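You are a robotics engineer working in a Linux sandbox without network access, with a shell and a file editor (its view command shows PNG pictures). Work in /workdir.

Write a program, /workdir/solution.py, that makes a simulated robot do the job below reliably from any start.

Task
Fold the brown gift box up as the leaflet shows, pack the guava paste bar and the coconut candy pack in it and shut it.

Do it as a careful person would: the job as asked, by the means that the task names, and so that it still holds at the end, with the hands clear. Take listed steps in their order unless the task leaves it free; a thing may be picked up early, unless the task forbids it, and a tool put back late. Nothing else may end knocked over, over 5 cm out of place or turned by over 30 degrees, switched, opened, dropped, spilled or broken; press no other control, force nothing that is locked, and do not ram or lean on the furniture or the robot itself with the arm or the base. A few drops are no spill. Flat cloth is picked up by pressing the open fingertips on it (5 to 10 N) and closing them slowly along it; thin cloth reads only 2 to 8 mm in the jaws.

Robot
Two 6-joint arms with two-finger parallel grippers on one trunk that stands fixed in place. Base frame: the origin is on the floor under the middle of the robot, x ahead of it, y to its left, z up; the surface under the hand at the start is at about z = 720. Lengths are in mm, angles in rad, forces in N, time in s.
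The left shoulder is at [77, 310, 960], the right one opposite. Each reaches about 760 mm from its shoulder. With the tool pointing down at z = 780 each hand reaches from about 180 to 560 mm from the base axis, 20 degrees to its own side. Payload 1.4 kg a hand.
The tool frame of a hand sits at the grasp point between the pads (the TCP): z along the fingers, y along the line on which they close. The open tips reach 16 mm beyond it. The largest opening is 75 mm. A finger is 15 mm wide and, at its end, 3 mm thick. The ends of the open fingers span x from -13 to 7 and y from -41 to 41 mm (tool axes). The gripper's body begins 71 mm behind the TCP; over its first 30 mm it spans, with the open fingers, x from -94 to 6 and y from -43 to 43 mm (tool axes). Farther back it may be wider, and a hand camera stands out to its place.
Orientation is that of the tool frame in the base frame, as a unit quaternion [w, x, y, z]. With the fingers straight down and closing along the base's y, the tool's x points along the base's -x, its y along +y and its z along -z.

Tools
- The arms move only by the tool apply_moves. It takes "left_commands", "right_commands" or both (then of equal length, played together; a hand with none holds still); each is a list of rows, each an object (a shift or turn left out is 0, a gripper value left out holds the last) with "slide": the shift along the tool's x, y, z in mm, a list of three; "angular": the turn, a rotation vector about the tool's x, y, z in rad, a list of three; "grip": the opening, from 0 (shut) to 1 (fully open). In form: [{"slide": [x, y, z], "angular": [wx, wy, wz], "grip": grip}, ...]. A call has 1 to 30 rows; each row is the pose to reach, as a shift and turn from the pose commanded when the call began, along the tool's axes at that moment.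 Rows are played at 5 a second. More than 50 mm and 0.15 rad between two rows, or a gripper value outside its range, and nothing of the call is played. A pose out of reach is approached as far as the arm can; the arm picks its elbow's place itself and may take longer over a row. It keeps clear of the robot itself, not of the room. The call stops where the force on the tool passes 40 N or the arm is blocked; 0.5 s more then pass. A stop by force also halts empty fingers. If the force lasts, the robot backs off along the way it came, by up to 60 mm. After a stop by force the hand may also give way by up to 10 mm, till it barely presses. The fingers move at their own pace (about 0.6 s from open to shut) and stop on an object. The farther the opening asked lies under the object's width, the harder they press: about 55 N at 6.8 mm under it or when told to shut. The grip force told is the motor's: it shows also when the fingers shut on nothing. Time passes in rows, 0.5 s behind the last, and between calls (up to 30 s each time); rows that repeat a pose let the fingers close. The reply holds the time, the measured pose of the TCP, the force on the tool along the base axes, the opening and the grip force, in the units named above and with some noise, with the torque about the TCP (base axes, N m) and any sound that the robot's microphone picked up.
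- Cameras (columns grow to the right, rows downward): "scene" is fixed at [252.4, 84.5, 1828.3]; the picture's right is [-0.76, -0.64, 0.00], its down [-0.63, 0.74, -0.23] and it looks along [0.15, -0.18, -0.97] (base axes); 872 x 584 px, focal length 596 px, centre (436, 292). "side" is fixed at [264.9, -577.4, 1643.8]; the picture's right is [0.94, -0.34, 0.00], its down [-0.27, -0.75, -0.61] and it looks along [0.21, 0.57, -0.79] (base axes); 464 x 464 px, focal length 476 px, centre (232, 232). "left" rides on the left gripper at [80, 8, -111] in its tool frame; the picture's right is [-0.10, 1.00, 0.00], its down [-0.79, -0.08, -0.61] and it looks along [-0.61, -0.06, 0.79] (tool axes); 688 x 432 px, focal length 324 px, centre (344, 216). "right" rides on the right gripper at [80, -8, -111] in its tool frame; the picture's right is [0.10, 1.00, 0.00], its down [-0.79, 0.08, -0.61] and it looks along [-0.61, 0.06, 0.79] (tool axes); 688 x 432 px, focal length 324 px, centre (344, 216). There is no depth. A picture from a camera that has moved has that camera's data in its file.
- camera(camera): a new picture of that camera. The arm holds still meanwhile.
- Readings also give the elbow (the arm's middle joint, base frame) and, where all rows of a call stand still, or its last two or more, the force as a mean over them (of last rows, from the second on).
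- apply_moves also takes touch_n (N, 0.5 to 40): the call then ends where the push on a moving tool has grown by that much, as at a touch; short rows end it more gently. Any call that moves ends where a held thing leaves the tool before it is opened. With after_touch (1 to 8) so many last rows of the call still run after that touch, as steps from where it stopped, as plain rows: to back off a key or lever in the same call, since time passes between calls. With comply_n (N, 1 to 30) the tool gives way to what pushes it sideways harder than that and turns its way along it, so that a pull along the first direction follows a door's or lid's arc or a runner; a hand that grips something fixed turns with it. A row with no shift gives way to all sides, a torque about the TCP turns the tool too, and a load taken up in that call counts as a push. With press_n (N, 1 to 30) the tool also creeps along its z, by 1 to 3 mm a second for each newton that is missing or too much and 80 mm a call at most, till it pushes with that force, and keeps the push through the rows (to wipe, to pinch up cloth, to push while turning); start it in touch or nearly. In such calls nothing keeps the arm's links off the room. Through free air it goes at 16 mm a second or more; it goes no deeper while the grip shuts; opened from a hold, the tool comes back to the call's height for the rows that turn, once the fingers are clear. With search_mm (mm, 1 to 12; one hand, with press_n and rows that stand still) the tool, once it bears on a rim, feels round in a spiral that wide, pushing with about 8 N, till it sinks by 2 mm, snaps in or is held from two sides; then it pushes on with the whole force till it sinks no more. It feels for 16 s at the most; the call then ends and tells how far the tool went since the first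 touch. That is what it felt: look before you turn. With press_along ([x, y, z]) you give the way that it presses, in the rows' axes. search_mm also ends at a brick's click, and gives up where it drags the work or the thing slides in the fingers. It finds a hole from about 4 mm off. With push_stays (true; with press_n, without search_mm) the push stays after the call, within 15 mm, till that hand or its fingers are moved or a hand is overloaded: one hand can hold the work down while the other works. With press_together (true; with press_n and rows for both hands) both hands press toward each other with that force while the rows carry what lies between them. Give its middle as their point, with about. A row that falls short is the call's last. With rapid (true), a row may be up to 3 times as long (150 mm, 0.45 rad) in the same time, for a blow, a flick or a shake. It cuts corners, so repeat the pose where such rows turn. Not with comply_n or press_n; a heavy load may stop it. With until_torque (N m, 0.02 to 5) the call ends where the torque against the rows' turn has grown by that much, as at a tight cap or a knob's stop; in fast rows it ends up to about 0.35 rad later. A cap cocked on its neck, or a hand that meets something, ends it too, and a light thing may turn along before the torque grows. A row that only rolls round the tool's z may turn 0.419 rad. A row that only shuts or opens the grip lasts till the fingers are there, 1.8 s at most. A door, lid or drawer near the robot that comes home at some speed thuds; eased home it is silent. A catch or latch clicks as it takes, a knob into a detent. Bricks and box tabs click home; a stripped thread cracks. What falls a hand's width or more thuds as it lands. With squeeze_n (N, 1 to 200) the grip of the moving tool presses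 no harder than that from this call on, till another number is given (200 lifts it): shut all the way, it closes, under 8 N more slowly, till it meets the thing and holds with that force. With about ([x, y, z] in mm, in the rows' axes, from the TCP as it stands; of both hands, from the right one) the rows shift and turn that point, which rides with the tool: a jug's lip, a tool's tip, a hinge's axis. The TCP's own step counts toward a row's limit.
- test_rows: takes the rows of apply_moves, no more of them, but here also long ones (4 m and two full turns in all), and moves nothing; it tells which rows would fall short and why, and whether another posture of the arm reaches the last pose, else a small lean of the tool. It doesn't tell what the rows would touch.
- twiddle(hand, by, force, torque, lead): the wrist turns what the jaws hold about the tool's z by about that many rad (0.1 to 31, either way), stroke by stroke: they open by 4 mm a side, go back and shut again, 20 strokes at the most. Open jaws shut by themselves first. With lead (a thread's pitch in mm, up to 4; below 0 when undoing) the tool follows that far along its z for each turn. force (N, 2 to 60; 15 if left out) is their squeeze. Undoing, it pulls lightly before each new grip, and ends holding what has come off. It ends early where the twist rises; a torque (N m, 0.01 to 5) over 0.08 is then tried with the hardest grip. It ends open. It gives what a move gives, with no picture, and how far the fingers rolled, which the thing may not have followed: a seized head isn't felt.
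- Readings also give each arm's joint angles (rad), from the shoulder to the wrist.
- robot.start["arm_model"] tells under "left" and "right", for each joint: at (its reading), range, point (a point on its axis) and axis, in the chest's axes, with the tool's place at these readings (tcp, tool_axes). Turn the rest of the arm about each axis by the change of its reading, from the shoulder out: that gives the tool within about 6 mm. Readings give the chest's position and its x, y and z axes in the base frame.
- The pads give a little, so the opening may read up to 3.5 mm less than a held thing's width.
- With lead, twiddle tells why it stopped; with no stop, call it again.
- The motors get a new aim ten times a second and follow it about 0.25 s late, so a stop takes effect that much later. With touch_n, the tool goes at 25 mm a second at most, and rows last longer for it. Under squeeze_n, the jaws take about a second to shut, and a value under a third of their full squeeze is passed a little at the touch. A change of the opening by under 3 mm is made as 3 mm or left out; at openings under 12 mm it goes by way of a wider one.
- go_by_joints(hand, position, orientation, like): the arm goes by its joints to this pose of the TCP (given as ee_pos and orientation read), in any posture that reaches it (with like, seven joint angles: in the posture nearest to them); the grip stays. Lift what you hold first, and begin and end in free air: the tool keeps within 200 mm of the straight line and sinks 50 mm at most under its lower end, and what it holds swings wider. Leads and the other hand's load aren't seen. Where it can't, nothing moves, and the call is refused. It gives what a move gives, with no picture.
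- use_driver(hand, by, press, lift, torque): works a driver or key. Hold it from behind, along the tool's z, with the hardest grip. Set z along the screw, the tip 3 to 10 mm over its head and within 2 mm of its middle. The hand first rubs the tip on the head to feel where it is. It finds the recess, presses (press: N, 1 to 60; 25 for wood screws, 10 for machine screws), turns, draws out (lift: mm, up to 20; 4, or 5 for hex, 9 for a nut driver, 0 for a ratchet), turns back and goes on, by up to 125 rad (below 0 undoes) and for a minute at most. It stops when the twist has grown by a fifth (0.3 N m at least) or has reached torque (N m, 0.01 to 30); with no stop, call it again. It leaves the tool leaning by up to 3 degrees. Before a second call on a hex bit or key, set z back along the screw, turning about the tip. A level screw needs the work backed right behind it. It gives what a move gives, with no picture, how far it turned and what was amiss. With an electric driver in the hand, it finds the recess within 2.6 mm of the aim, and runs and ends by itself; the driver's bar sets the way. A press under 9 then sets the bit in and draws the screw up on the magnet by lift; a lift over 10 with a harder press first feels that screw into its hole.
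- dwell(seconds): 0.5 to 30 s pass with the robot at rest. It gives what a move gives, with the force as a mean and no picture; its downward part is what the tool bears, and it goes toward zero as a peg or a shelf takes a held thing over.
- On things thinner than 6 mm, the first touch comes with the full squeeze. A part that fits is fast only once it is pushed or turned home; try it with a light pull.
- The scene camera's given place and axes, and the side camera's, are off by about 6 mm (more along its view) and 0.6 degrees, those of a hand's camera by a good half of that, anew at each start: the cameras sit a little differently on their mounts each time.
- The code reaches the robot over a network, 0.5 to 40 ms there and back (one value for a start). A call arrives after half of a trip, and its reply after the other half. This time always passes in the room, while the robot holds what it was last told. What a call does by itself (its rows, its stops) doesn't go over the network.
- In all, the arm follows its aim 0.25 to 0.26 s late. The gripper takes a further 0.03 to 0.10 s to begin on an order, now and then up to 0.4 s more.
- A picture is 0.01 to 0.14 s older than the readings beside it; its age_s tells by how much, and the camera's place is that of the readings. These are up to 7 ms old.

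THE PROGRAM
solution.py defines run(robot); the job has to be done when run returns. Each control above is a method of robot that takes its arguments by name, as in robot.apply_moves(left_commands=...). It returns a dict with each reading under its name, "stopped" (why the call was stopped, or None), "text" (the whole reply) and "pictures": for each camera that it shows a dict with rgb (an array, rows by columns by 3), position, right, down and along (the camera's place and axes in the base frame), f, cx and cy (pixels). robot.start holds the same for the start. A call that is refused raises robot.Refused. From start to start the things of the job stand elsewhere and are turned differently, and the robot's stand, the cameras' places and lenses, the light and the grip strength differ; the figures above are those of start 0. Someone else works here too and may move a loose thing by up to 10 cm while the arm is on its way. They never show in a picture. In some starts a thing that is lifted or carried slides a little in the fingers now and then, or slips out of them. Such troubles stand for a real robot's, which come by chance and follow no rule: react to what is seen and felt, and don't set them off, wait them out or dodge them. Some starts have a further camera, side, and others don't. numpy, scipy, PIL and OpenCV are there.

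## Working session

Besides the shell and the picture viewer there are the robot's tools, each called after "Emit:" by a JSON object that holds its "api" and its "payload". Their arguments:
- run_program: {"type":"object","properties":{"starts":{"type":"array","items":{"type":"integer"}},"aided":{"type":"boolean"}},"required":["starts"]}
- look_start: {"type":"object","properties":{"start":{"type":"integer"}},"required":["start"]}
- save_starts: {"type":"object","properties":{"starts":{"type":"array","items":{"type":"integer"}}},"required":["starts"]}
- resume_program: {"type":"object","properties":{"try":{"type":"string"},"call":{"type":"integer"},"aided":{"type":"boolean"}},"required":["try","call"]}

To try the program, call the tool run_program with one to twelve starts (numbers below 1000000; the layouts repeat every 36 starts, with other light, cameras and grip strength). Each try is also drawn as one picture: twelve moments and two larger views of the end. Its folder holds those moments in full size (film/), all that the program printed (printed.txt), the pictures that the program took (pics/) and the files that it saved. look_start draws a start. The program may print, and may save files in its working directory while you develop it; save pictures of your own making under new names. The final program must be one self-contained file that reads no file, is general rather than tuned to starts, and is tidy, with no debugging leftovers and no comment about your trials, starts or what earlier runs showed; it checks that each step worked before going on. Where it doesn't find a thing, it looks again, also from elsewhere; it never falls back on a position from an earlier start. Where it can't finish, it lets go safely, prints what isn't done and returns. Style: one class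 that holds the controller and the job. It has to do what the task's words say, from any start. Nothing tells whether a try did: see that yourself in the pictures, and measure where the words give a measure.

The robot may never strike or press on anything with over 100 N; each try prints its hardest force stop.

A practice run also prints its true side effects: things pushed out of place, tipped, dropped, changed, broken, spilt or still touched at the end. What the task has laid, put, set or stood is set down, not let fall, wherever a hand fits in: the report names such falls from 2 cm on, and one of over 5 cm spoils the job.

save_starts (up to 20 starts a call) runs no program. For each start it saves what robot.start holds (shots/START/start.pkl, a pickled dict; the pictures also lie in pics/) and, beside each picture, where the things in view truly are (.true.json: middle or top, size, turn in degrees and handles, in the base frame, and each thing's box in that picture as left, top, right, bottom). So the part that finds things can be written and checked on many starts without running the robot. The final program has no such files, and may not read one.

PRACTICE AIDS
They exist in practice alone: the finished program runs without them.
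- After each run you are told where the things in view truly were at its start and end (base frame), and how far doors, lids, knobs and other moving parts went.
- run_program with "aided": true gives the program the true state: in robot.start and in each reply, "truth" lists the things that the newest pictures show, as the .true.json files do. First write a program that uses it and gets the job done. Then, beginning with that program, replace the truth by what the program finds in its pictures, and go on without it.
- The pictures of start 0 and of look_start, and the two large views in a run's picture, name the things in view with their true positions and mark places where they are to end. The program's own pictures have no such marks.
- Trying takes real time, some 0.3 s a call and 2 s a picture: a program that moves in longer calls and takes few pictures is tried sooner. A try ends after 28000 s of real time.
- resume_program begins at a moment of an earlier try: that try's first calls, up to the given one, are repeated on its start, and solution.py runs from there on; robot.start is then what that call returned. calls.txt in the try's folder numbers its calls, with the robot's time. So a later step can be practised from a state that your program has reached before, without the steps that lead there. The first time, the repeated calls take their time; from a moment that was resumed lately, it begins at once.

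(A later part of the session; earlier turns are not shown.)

```bash
cd /workdir; ls; wc -l src/*; cat src/a_head.py src/e_blank.py
```

```text
__pycache__
box.py
build.py
cal.py
cal2.py
cal3.py
cal4.py
ck
dev.py
dry.py
dryrun.py
e.py
e2.py
ed.py
fake.py
geo.py
go.sh
job.py
kin.py
lg.sh
lib.py
old
ops.py
ov.py
pics
pk.py
reach.py
refit.py
runs
sh.sh
sh2.sh
shots
show.py
sm.py
sm2.py
solution.py
src
start0
summ.py
t.py
t1.py
t2.py
t3.py
t4.py
t4b.py
t5.py
t6.py
t7.py
t8.py
tips.py
tr.sh
util.py
v
  250 src/a_head.py
  268 src/b_arm.py
  296 src/c_vision.py
  229 src/d_sight.py
  277 src/e_blank.py
  274 src/f_sides.py
  231 src/g_packs.py
   95 src/h_job.py
 1920 total
"""Folds the roll-end gift box, packs the two sweets in it and shuts it.

Box frame: origin under the middle of the floor, x along the box toward its right side wall,
y toward the lid, z up. Lengths are in mm, forces in N, and angles in degrees unless they
are joint angles.
"""
import itertools
import re

import cv2
import numpy as np
from scipy.optimize import least_squares, minimize

TABLE = 720.0
HANDS = ('left', 'right')
SIGN = {'left': -1, 'right': 1}
OTHER = {'left': 'right', 'right': 'left'}
TIP = np.array([0.0, 0.0, 15.0])
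OPEN = 75.0
# The trunk's radius, and the front face and top of the plate that carries the arms.
TRUNK, PLATE_FRONT, PLATE_TOP = 175.0, 160.0, 895.0

JOINTS = [0, 1, 3, 4, 5, 6]
LOWER = np.array([-2.5, -1.45, 0.42, -1.5, 0.1, -2.0])
UPPER = np.array([2.9, 2.0, 2.95, 1.5, 3.04, 2.0])
STIFFNESS = np.array([80, 80, 80, 10, 10, 10]) * 1000.0
LINK_WEIGHT = np.array([0, 1.47, 0.98, 0.47, 0.4, 0.7]) * 9.81
SAG = np.radians([0, 0.05, 0.19, 0.6, 0.5, 0]) / 1000
POSTURES = ([0, 0.8, 1.2, 0.9, 1.57, 0], [0, 0.6, 2.0, -0.3, 1.57, 0])

# Balls (x, y, z, radius) that enclose the gripper's body and camera, and one finger.
HAND_BALLS = np.array(
    [(x, y, -70, 14) for x in (-82, -56, -31, -6) for y in (-30, 0, 30)]
    + [(-44, 0, z, 33) for z in (-105, -135, -166)]
    + [(-90, 0, -166, 40), (10, 0, -120, 12), (35, 0, -120, 12), (58, 0, -120, 12),
       (83, 0, -119, 24)], float)
FINGER_BALLS = np.array(
    [(0, 1, 11, 4), (-2, 2, 3, 6), (-12, 2, -4, 7), (-2, 3, -8, 7), (-24, 3, -16, 8),
     (-6, 4, -22, 9), (-38, 4, -28, 9), (-20, 5, -32, 10), (-6, 8, -44, 11), (-32, 8, -46, 12),
     (-58, 8, -46, 12)], float)

FINGER_OUTLINE = np.array([(5.85, 6.3, -7), (5.85, 2.6, 15), (5.85, 0, 15), (-5.3, 0, 15), (-16.3, 0, 3)])

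# How far the six joints, the arm's base and the hand's camera may be off; a point ahead of a camera.
ERROR_SPREAD = np.r_[np.radians([2.5] * 6), 5, 5, 5, np.radians([1] * 3), 0.4, 0.4, 0.4, np.radians([0.4] * 3)]
FOCUS = np.array([0.0, 0.0, 130.0])
# The right hand's azimuth, tilt, roll and height for the calibration's pictures.
ROUGH_LEANS = [(0, 0, 0, 130), (0, 22, 0, 90), (90, 35, 90, 110), (70, 10, 30, 100), (180, 10, -180, 70)]
FINE_LEANS = [(90, 55, 90, 45), (60, 50, 90, 70), (90, 25, 90, 50), (-90, 30, -90, 50), (0, 0, 0, 40),
              (90, 5, 0, 60), (90, 25, 0, 50), (90, 20, 40, 140)]

PACKS = {'guava paste bar': (110.0, 48.0, 20.0), 'coconut candy pack': (118.0, 50.0, 18.0)}
# A grip on a pack: the tilt along it, the distance behind its middle, and the skew.
PACK_GRIPS = [(12, 0, 0), (25, 0, 0), (25, 20, 0), (12, 0, 12), (12, 0, -12), (38, 0, 0), (38, 20, 0)]
SIDE_LANE = (0, 62, 355)
PLOUGH_LANE = (55, 68, 420)
SIDE_CREASES = {'outer': 90, 'strip': 88, 'inner': 92, 'front ear': 90, 'back ear': 90}
CREASE_RANGES = dict(front=(0, 96), back=(0, 100), lid=(-48, 96), tuck=(0, 104), outer=(0, 96), strip=(0, 96),
                     inner=(0, 112), ear=(-52, 112), wing=(-8, 124))
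STROKE_SPOTS = [(0, 242), (0, 165), (0, 82), (0, 0), (0, -85)] + [
    (s * x, y) for s in (1, -1) for x, y in ((108, -82), (108, 82), (120, 0), (102, 166), (188, 0))]


class Setback(Exception):
    """A step did not go as planned and may be tried again."""


def box_panels():
    """name -> (parent, a point of its crease, direction away from it, outline), all laid flat."""
    panels = {
        'floor': (None, (0, 0), (0, 1), [(-88, -51.5), (88, -51.5), (88, 51.5), (-88, 51.5)]),
        'front': ('floor', (0, -51.5), (0, -1), [(-85, -51.5), (-85, -114), (85, -114), (85, -51.5)]),
        'back': ('floor', (0, 51.5), (0, 1), [(85, 51.5), (85, 114.5), (-85, 114.5), (-85, 51.5)]),
        'lid': ('back', (0, 114.5), (0, 1),
                [(76.5, 114.5), (76.5, 213.5), (-76.5, 213.5), (-76.5, 114.5)]),
        'tuck': ('lid', (0, 213.5), (0, 1),
                 [(72.5, 213.5), (72.5, 252), (69, 263), (62, 269.5), (54, 271.5), (-54, 271.5),
                  (-62, 269.5), (-69, 263), (-72.5, 252), (-72.5, 213.5)])}
    sides = {
        'outer': ('floor', 88, [(88, -52.7), (151, -52.7), (151, 52.7), (88, 52.7)]),
        'strip': ('outer', 151, [(151, -48.5), (158, -48.5), (158, 48.5), (151, 48.5)]),
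        'inner': ('strip', 158, [(158, -48.3), (217.5, -45.3), (217.5, 45.3), (158, 48.3)]),
        'front ear': ('front', 85, [(85, -111.7), (106, -110.7), (131.5, -96), (131.5, -58),
                                    (128, -54.5), (85, -54.5)]),
        'back ear': ('back', 85, [(85, 54.5), (128, 54.5), (131.5, 58), (131.5, 96), (106, 110.7),
                                  (85, 111.7)]),
        'wing': ('lid', 76.5, [(76.5, 116.7), (90, 120.5), (104, 129.7), (117.7, 143.3),
                               (130, 159.5), (130, 188), (76.5, 206.7)])}
    for name, (parent, crease, outline) in sides.items():
        for side, s in SIGN.items():
            panels[f'{side} {name}'] = (f'{side} {parent}' if parent in sides else parent,
                                        (s * crease, 0), (s, 0), [(s * x, y) for x, y in outline][::s])
    return panels


def make_shape(panels, thickness):
    """Adds to the panels what the fitting needs: points along their edges and their half-planes."""
    names = list(panels)
    owner, points, normals = [], [], []
    planes = np.zeros((len(names), 10, 3))
    moves = np.eye(len(names), dtype=bool)
    for k, (parent, _, _, outline) in enumerate(panels.values()):
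        if parent:
            moves[k] |= moves[names.index(parent)]
        corners = np.array(outline, float)
        for j, (a, b) in enumerate(zip(corners, np.roll(corners, -1, 0))):
            normal = unit([b[1] - a[1], a[0] - b[0]])
            planes[k, j] = *normal, -normal @ a
            count = max(1, int(norm(b - a) / 5))
            for i in range(count):
                owner.append(k)
                points.append((*(a + (i + 0.5) / count * (b - a)), 0))
                normals.append((*normal, 0))
    return dict(panels=panels, names=names, half=thickness / 2, planes=planes, moves=moves,
                owner=np.array(owner), points=np.array(points), normals=np.array(normals))


def norm(v):
    return np.linalg.norm(v, axis=-1)


def unit(v):
    v = np.asarray(v, float)
    return v / (norm(v)[..., None] + 1e-12)


def cross(a, b):
    a, b = np.asarray(a, float), np.asarray(b, float)
    return a[..., [1, 2, 0]] * b[..., [2, 0, 1]] - a[..., [2, 0, 1]] * b[..., [1, 2, 0]]


def wrap(angle):
    return (angle + 180) % 360 - 180


def cos_sin(angle):
    return np.array([np.cos(np.radians(angle)), np.sin(np.radians(angle))])


def turn(vector):
    return cv2.Rodrigues(np.asarray(vector, float))[0]


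def turn_of(rotation):
    return cv2.Rodrigues(np.ascontiguousarray(rotation))[0].ravel()


def rx(angle):
    return turn((np.radians(angle), 0, 0))


def ry(angle):
    return turn((0, np.radians(angle), 0))


def rz(angle):
    return turn((0, 0, np.radians(angle)))


def frame(rotation, point, anchor=(0, 0, 0)):
    """The pose with this rotation that has its own point `anchor` at `point`."""
    pose = np.eye(4)
    pose[:3, :3] = rotation
    pose[:3, 3] = np.asarray(point, float) - rotation @ np.asarray(anchor, float)
    return pose


def twist(step, about):
    """A shift step[:3] with a turn step[3:] (rad) about a point."""
    return frame(turn(step[3:]), about + step[:3], about)


def on_table(x, y, yaw):
    return frame(rz(yaw), (x, y, TABLE))


def place_of(pose):
    return np.array([pose[0, 3], pose[1, 3], np.degrees(np.arctan2(pose[1, 0], pose[0, 0]))])


def at(pose, points):
    return np.asarray(points, float) @ pose[:3, :3].T + pose[:3, 3]


def inv(pose):
    return frame(pose[:3, :3].T, (0, 0, 0), pose[:3, 3])


def axes(z, y):
    z = unit(z)
    y = unit(y - z * (z @ y))
    return np.c_[cross(y, z), y, z]


def lean(azimuth, tilt, roll=0):
    """Fingers tilted from straight down toward an azimuth; unrolled, the camera is underneath."""
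    return rz(azimuth) @ ry(180 - tilt) @ rz(roll)


def finger(side, width):
    """The tip of the finger on the given side of the tool's y."""
    return TIP + (0, side * width / 2, 0)


def backed(pose, distance):
    return pose @ frame(np.eye(3), (0, 0, -distance))


def raised(pose, height):
    return frame(np.eye(3), (0, 0, height)) @ pose


def blend(a, b, t):
    rotation = turn(t * turn_of(b[:3, :3] @ a[:3, :3].T)) @ a[:3, :3]
    return frame(rotation, a[:3, 3] + t * (b[:3, 3] - a[:3, 3]))


def rows_between(a, b, step, angle=0.1):
    spin = norm(turn_of(b[:3, :3] @ a[:3, :3].T))
    return int(np.ceil(max(norm(b[:3, 3] - a[:3, 3]) / step, spin / angle, 1e-6)))


def ball_gap(a, b):
    return (norm(a[:, None, :3] - b[:, :3]) - a[:, 3:] - b[:, 3]).min()


def project(view, points):
    local = at(inv(view['pose']), points)
    return view['centre'] + view['f'] * local[..., :2] / np.maximum(local[..., 2:], 5)


def sample(image, pixels):
    pixels = np.asarray(pixels, np.float32)
    return cv2.remap(image, pixels[..., 0], pixels[..., 1], cv2.INTER_LINEAR)


BOX = make_shape(box_panels(), 3.0)
SHAPES = {'box': BOX}
for _name, (_l, _w, _h) in PACKS.items():
    _outline = np.array([(-1, -1), (1, -1), (1, 1), (-1, 1)]) * (_l / 2, _w / 2)
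    SHAPES[_name] = make_shape({'floor': (None, (0, 0), (0, 1), _outline)}, _h)

# The map of the table: cell size, and x and y of each cell.
CELL = 4.0
MAP = np.stack(np.meshgrid(np.arange(40, 1000, CELL), np.arange(-760, 760, CELL), indexing='ij'), -1)


class GiftBoxJob:
    """The controller of both arms, the vision and the job."""


    # ---- Places on the box.

    def hinge(self, name, angle=None, box=None, **others):
        """The frame on a crease: x along it, y out along the panel, z off the panel's inner face."""
        box = box or self.box
        angles = {**box['angles'], **others, **({} if angle is None else {name: angle})}
        _, point, (x, y), _ = BOX['panels'][name]
        panel = self.frames({**box, 'angles': angles})[BOX['names'].index(name)]
        return panel @ frame(np.array([(y, x, 0), (-x, y, 0), (0, 0, 1)], float), (*point, 0))

    def on_box(self, rotation, point, anchor=TIP):
        return self.box['pose'] @ frame(rotation, point, anchor)

    def angle(self, name):
        return self.box['angles'][name]

    def expect(self, **angles):
        self.box['angles'] = {**self.box['angles'], **angles}

    def flat_place(self):
        """Where the blank lies for its first folds: with the lid toward the leading hand."""
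        s, x = SIGN[self.lead], min(max(386, self.table['front'] + 55), self.table['leaflet'][0] - 236)
        return np.array([x, s * (8 - 1.15 * max(x - 386, 0)), 270 - 90 * s])

    def work_place(self):
        """Where the box stands for all else: with the front wall toward the robot."""
        return np.array([min(max(425, self.table['front'] + 75), self.table['leaflet'][0] - 175), 0, 270])

    def offset_from(self, place):
        change = place - place_of(self.box['pose'])
        return np.r_[change[:2], wrap(change[2])]

    def lies_at(self, place, distance, angle):
        change = self.offset_from(place)
        return norm(change[:2]) < distance and abs(change[2]) < angle

    # ---- The flat blank.

    def stroke_path(self, length):
        """Poses that take the blank toward its place, clear of the trunk, the leaflet and the table's edge."""
        start, change = place_of(self.box['pose']), self.offset_from(self.flat_place())
        change[2] *= 1.1
        shares = np.linspace(0, 1, 9)
        places = start + shares[:, None] * change * length * min(1, 60 / (abs(change[2]) + 1e-6))
        spans = np.array([BOX['points'] @ rz(yaw)[0] for yaw in places[:, 2]])
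        low = np.maximum(self.table['front'] + 50, 150 - spans.min(1))
        high = self.table['leaflet'][0] - 12 - spans.max(1)
        excess = np.minimum(np.maximum(places[:, 0], low), high) - places[:, 0]
        places[:, 0] += excess - excess[0] * (1 - shares)
        return [on_table(*place) for place in places]

    def stroke_holds(self, path):
        """For each hand, a spot on the blank to press on and a lean that suit the whole stroke."""
        options = {hand: [] for hand in HANDS}
        for spot in STROKE_SPOTS:
            track = np.array([at(pose, (*spot, 3)) for pose in path[::4]])
            if track[:, 0].min() < self.table['front'] + 22 or self.distance(self.box, track[:1] - (0, 0, 2)) > 3:
                continue
            for hand, s in SIGN.items():
                for azimuth, tilt, roll in ((80, 22, 90), (80, 22, 0), (40, 35, 0)):
                    rotation = lean(s * azimuth, tilt, s * roll)
                    margin = self.reachable(hand, [frame(rotation, point, TIP) for point in track[::2]], 0)
                    if margin > 10:
                        options[hand].append((spot, rotation, track, min(margin, 40)))

        def merit(pair):
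            left, right = pair
            return min(left[3], right[3]) + min((left[2] - right[2])[:, 1].min(), 220)

        for pair in sorted(itertools.product(*options.values()), key=merit, reverse=True)[:12]:
            gaps = []
            for k in range(3):
                a, b = (self.balls(hand, self.posture(hand, frame(rotation, track[k], TIP))[0], 0)
                        for hand, (_, rotation, track, _) in zip(HANDS, pair))
                gaps.append(ball_gap(a, b))
            if min(gaps) > 30 and norm(np.subtract(pair[0][0], pair[1][0])) > 120:
                return {hand: option[:2] for hand, option in zip(HANDS, pair)}
        return None

    def stroke(self):
        """Slides and turns the blank under one fingertip of each hand."""
        for length in (1, 0.6, 0.3):
            path = self.stroke_path(length)
            holds = self.stroke_holds(path)
            if holds:
                break
        else:
            raise Setback('the blank is out of reach')

        tracks = {hand: np.array([at(pose, (*spot, 3)) for pose in path]) for hand, (spot, _) in holds.items()}

        def keys(*stages):
            result = {hand: [] for hand in HANDS}
            for (hand, track), (k, height, press, drag, rows) in itertools.product(tracks.items(), stages):
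                pose = frame(holds[hand][1], track[k] + (0, 0, height), TIP)
                heading = unit(np.gradient(track, axis=0))[k]
                weight = min(10, 68 / norm((self.pushing(hand, pose, 0.5 * heading - (0, 0, 1)) - pose)[:3, 3]))
                force = weight * (drag * heading - (0, 0, press))
                result[hand].append((self.pushing(hand, pose, force), 0, rows))
            return result

        for hand, ((pose, *_),) in keys((0, 45, 0, 0, 1)).items():
            self.travel(hand, pose, 0)
        self.look_again()
        self.move_hands(keys((0, 12, 0, 0, 1), (0, 0, 0, 0, 3), (0, 0, 1, 0, 3)))
        goals = {hand: at(self.pose[hand], TIP) + track[-1] - track[0] for hand, track in tracks.items()}
        self.move_hands(keys(*[(k, 0, 1, 0.5, 1) for k in range(9)]), step=15)
        for _ in range(2):
            for hand, track in tracks.items():
                track += np.clip(goals[hand] - at(self.pose[hand], TIP), -15, 15) * (1, 1, 0)
            self.move_hands(keys((8, 0, 1, 0.5, 3)))
        for hand, track in tracks.items():
            track[-1, :2] = at(self.pose[hand], TIP)[:2]
        self.move_hands(keys((8, 0, 0, 0, 3), (8, 70, 0, 0, 1)))
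        self.box['pose'] = path[-1]
        self.withdraw(*HANDS)
        self.observe()

    def pinch_up(self, name):
        """Pinches a flat panel between its edge and its crease, and tips it up."""
        hand, s = self.lead, SIGN[self.lead]
        along, flip, top, span = {'front': (-40 * s, s, 50, 62.5), 'tuck': (0, -s, 42, 58.0)}[name]
        wide = min(OPEN, span + 14)
        inset = wide - span - 6

        def key(height, tilt, width, inset, weight=0, share=0.0, rows=1, squeeze=0):
            rotation = rx(tilt) @ ry(-3 * flip) @ axes((0, 0, -1), (0, flip, 0))
            pose = self.hinge(name, 0) @ frame(rotation, (along, -inset, height), finger(-flip, width))
            return self.bearing(hand, pose, weight, finger(flip, (2 * share - 1) * width)), width - squeeze, rows

        self.travel(hand, key(70, -2.5, wide, inset)[0], wide)
        self.move(hand, key(22, -2.5, wide, inset, rows=5))
        self.look_again(hand)
        self.move(hand, key(10, -2.5, wide, inset), key(1, -2.5, wide, inset, rows=4),
                  key(1, -2.5, wide, inset, 16, 0.25, rows=5), step=5)
        widths = list(np.arange(wide - 3, span - 5.6, -3))
        self.move(hand, *[key(1, -2.5, width, min(inset, width - span + 2.5), 16, 0.25)
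                          for width in widths + widths[-1:]])
        self.move(hand, *[key(1 + 3 * cos_sin(tilt)[1], tilt, span - 4.5, -3, 21, rows=2, squeeze=1)
                          for tilt in np.linspace(0, top, top // 6 + 1)])
        self.wait(3)
        self.move(hand, (self.aim[hand], OPEN, 3))
        self.move(hand, key(2, top, OPEN, 3), key(6, top - 6, OPEN, 9), key(8, 8, OPEN, 9), key(80, 8, OPEN, 5))
        self.expect(**{name: 0.45 * top})
        self.withdraw(hand)
        self.observe(*HANDS, unsure=[name])

    def raise_back(self):
        """One hand pins the floor; the other ploughs under the lid and bends the back wall far over."""
        hand, helper, s = self.lead, OTHER[self.lead], SIGN[self.lead]

        def pin(height, weight=0, rows=1):
            pose = self.on_box(lean(90, 48, -90 * s), (0, -26 - 1.11 * height, 3 + height))
            return self.bearing(helper, pose, weight), 0, rows

        def key(point, tilt=63, force=(0, 0), rows=1):
            crease = self.hinge('back', 0)
            pose = crease @ frame(rx(-tilt) @ axes((0, 0, -1), (0, -s, 0)), (0, *point), TIP)
            return self.pushing(hand, pose, crease[:3, :3] @ (0, *force)), 0, rows

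        def arc(angle, force=0, rows=1, radius=54):
            return key(radius * cos_sin(angle) + 3 * cos_sin(angle - 90), 63 - 0.3 * max(angle - 70, 0),
                       -force * cos_sin(angle - 78), rows)

        self.travel(helper, pin(50)[0], 0)
        self.travel(hand, key((260, 60), 50)[0], 0)
        self.look_again(*HANDS)
        self.move(helper, pin(12), pin(0, rows=3), pin(0, 26, rows=6))
        self.move(hand, key((250, 20), 53), key((235, 5), 54), key((195, 5), 57))
        self.move(hand, key((150, 30)), key((115, 70)), step=12)
        self.track(hand, *[arc(angle, radius=radius) for angle, radius in
                           ((48, 112), (62, 96), (76, 82), (90, 70), (104, 60), (117, 55), (128, 54))], gain=0.8)
        for angle, force in ((135, 5), (141, 10), (147, 14), (151, 17), (155, 20), (158, 23), (161, 26), (163, 30)):
            self.move(hand, arc(angle, force, 4))
            _, out, up = at(inv(self.hinge('back', 0)) @ self.pose[hand], TIP)
            if np.degrees(np.arctan2(up, out)) > 150:
                break
        self.wait(4)
        self.move(hand, arc(150, rows=5), *map(arc, (140, 125, 110, 95, 80, 70)), key((80, 45)),
                  key((150, 60), 55), step=12)
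        self.move(helper, pin(0, rows=5), pin(80))
        ears = [f'{side} back ear' for side in HANDS]
        self.expect(back=89, lid=-4, **dict.fromkeys(ears, -24))
        self.withdraw(*HANDS)
        self.observe(*HANDS, unsure=['back', 'lid', *ears])

    # ---- Holding the box by its front wall.

    def holder(self):
        return self.grasp and self.grasp['hand']

    def wall_pose(self, angle, pitch=None, height=0, grasp=None):
        """The holding hand's pose for an angle of the front wall."""
        grasp = grasp or self.grasp
        rotation = self.hinge('front', pitch or angle, grasp['box'])[:3, :3] @ grasp['rotation']
        return frame(rotation, at(self.hinge('front', angle, grasp['box']), grasp['point']) + (0, 0, height), TIP)

    def wall_key(self, angle, weight=0, height=0, rows=1, width=0):
        hand = self.holder()
        pose = self.bearing(hand, self.wall_pose(angle, height=height), weight)
        return self.chain(hand, self.ik(hand, pose)[0] + self.grasp['give'])[0], width, rows

    def work_wall(self, *keys, step=8):
        """Moves the holding hand; the box follows it."""
        hand = self.holder()
        self.move(hand, *keys, step=step)
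        if not 0.8 < self.opening(hand) < 5:
            raise Setback('the front wall is not in the fingers')
        crease = self.pose[hand] @ self.grasp['crease']
        yaw = place_of(crease)[2] + 180
        self.box['pose'] = on_table(*crease[:2, 3] + 51.5 * cos_sin(yaw + 90), yaw)

    def grip_wall(self, hand):
        """Grips the front wall's rim and stands the wall upright."""
        s, angle = SIGN[hand], self.angle('front')
        sideways = abs(self.offset_from(self.work_place())[2]) > 55
        along, flip, beta = (-20 * s, -s, 5 * s) if sideways else (-52 * s, s, 29 * s)
        pitch = angle if sideways else max(angle, min(angle + 20, 60))
        width = 24 + 0.8 * (pitch - angle)
        grasp = dict(hand=hand, box=self.box, give=0, point=(along, 46 if angle > 80 else 42, 0),
                     rotation=rz(beta) @ axes((0, -1, 0), (0, 0, -flip)))
        self.travel(hand, backed(self.wall_pose(angle, pitch, grasp=grasp), 55), width)
        self.look_again(hand)
        angle = self.angle('front')
        pose = self.wall_pose(angle, pitch, grasp=grasp)
        self.track(hand, (backed(pose, 25), width), (pose, width), step=12)
        self.grasp = dict(grasp, box=dict(self.box))
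        self.grasp['crease'] = inv(self.wall_pose(angle)) @ self.hinge('front', 0)
        self.move(hand, (self.wall_pose((angle + pitch) / 2, pitch), width / 2, 2), (self.wall_pose(pitch), 0, 6),
                  squeeze_n=200)
        self.work_wall(*[self.wall_key(a, 6) for a in np.linspace(pitch, 90, 2 + int(abs(90 - pitch) / 10))], step=20)
        self.expect(front=89)

    def carry_box(self, place):
        """Drags the box by its front wall."""
        hand, box = self.holder(), self.grasp['box']
        start = place_of(box['pose'])
        change = np.r_[place[:2] - start[:2], wrap(place[2] - start[2])]
        keys = []
        for share in np.linspace(0, 1, 7)[1:]:
            box['pose'] = on_table(*start + share * change)
            keys.append(self.wall_key(85, 2))
        self.work_wall(*keys, self.wall_key(85, height=1.5, rows=3), step=10)
        for _ in range(2):
            self.grasp['give'] += self.ik(hand, self.wall_pose(85, height=1.5))[0] - self.q[hand]
            self.work_wall(self.wall_key(85, height=1.5, rows=4))

    def release_box(self):
        hand = self.holder()
        if hand:
            locked = bool(self.latched)
            angle, width = (89, 26) if locked else (55, 36)
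            self.move(hand, self.wall_key(89 if locked else 85, 2, rows=3))
            self.grasp['give'] *= locked
            self.move(hand, self.wall_key(angle, 1), self.wall_key(angle, rows=4, width=width),
                      (backed(self.wall_pose(angle), 60), width), step=15)
            self.grasp = None
            self.expect(front=89 if locked else 46)
            self.withdraw(hand)
            self.observe(hand, unsure=['front'])

    def hold_box(self, hand):
        """Has this hand hold the box down at the work place."""
        if self.holder() == hand:
            return
        self.release_box()
        goal = self.work_place()
        if abs(self.offset_from(goal)[2]) > 55:
            self.grip_wall(hand)
            self.carry_box(np.r_[min(goal[0] + 15, self.flat_place()[0] + 60), 0, 270 + 32 * SIGN[hand]])
            self.release_box()
        self.grip_wall(hand)
        if not self.lies_at(goal, 14, 4):
            self.carry_box(goal)
        self.work_wall(self.wall_key(90, 20, rows=5))
        self.observe(OTHER[hand])
```

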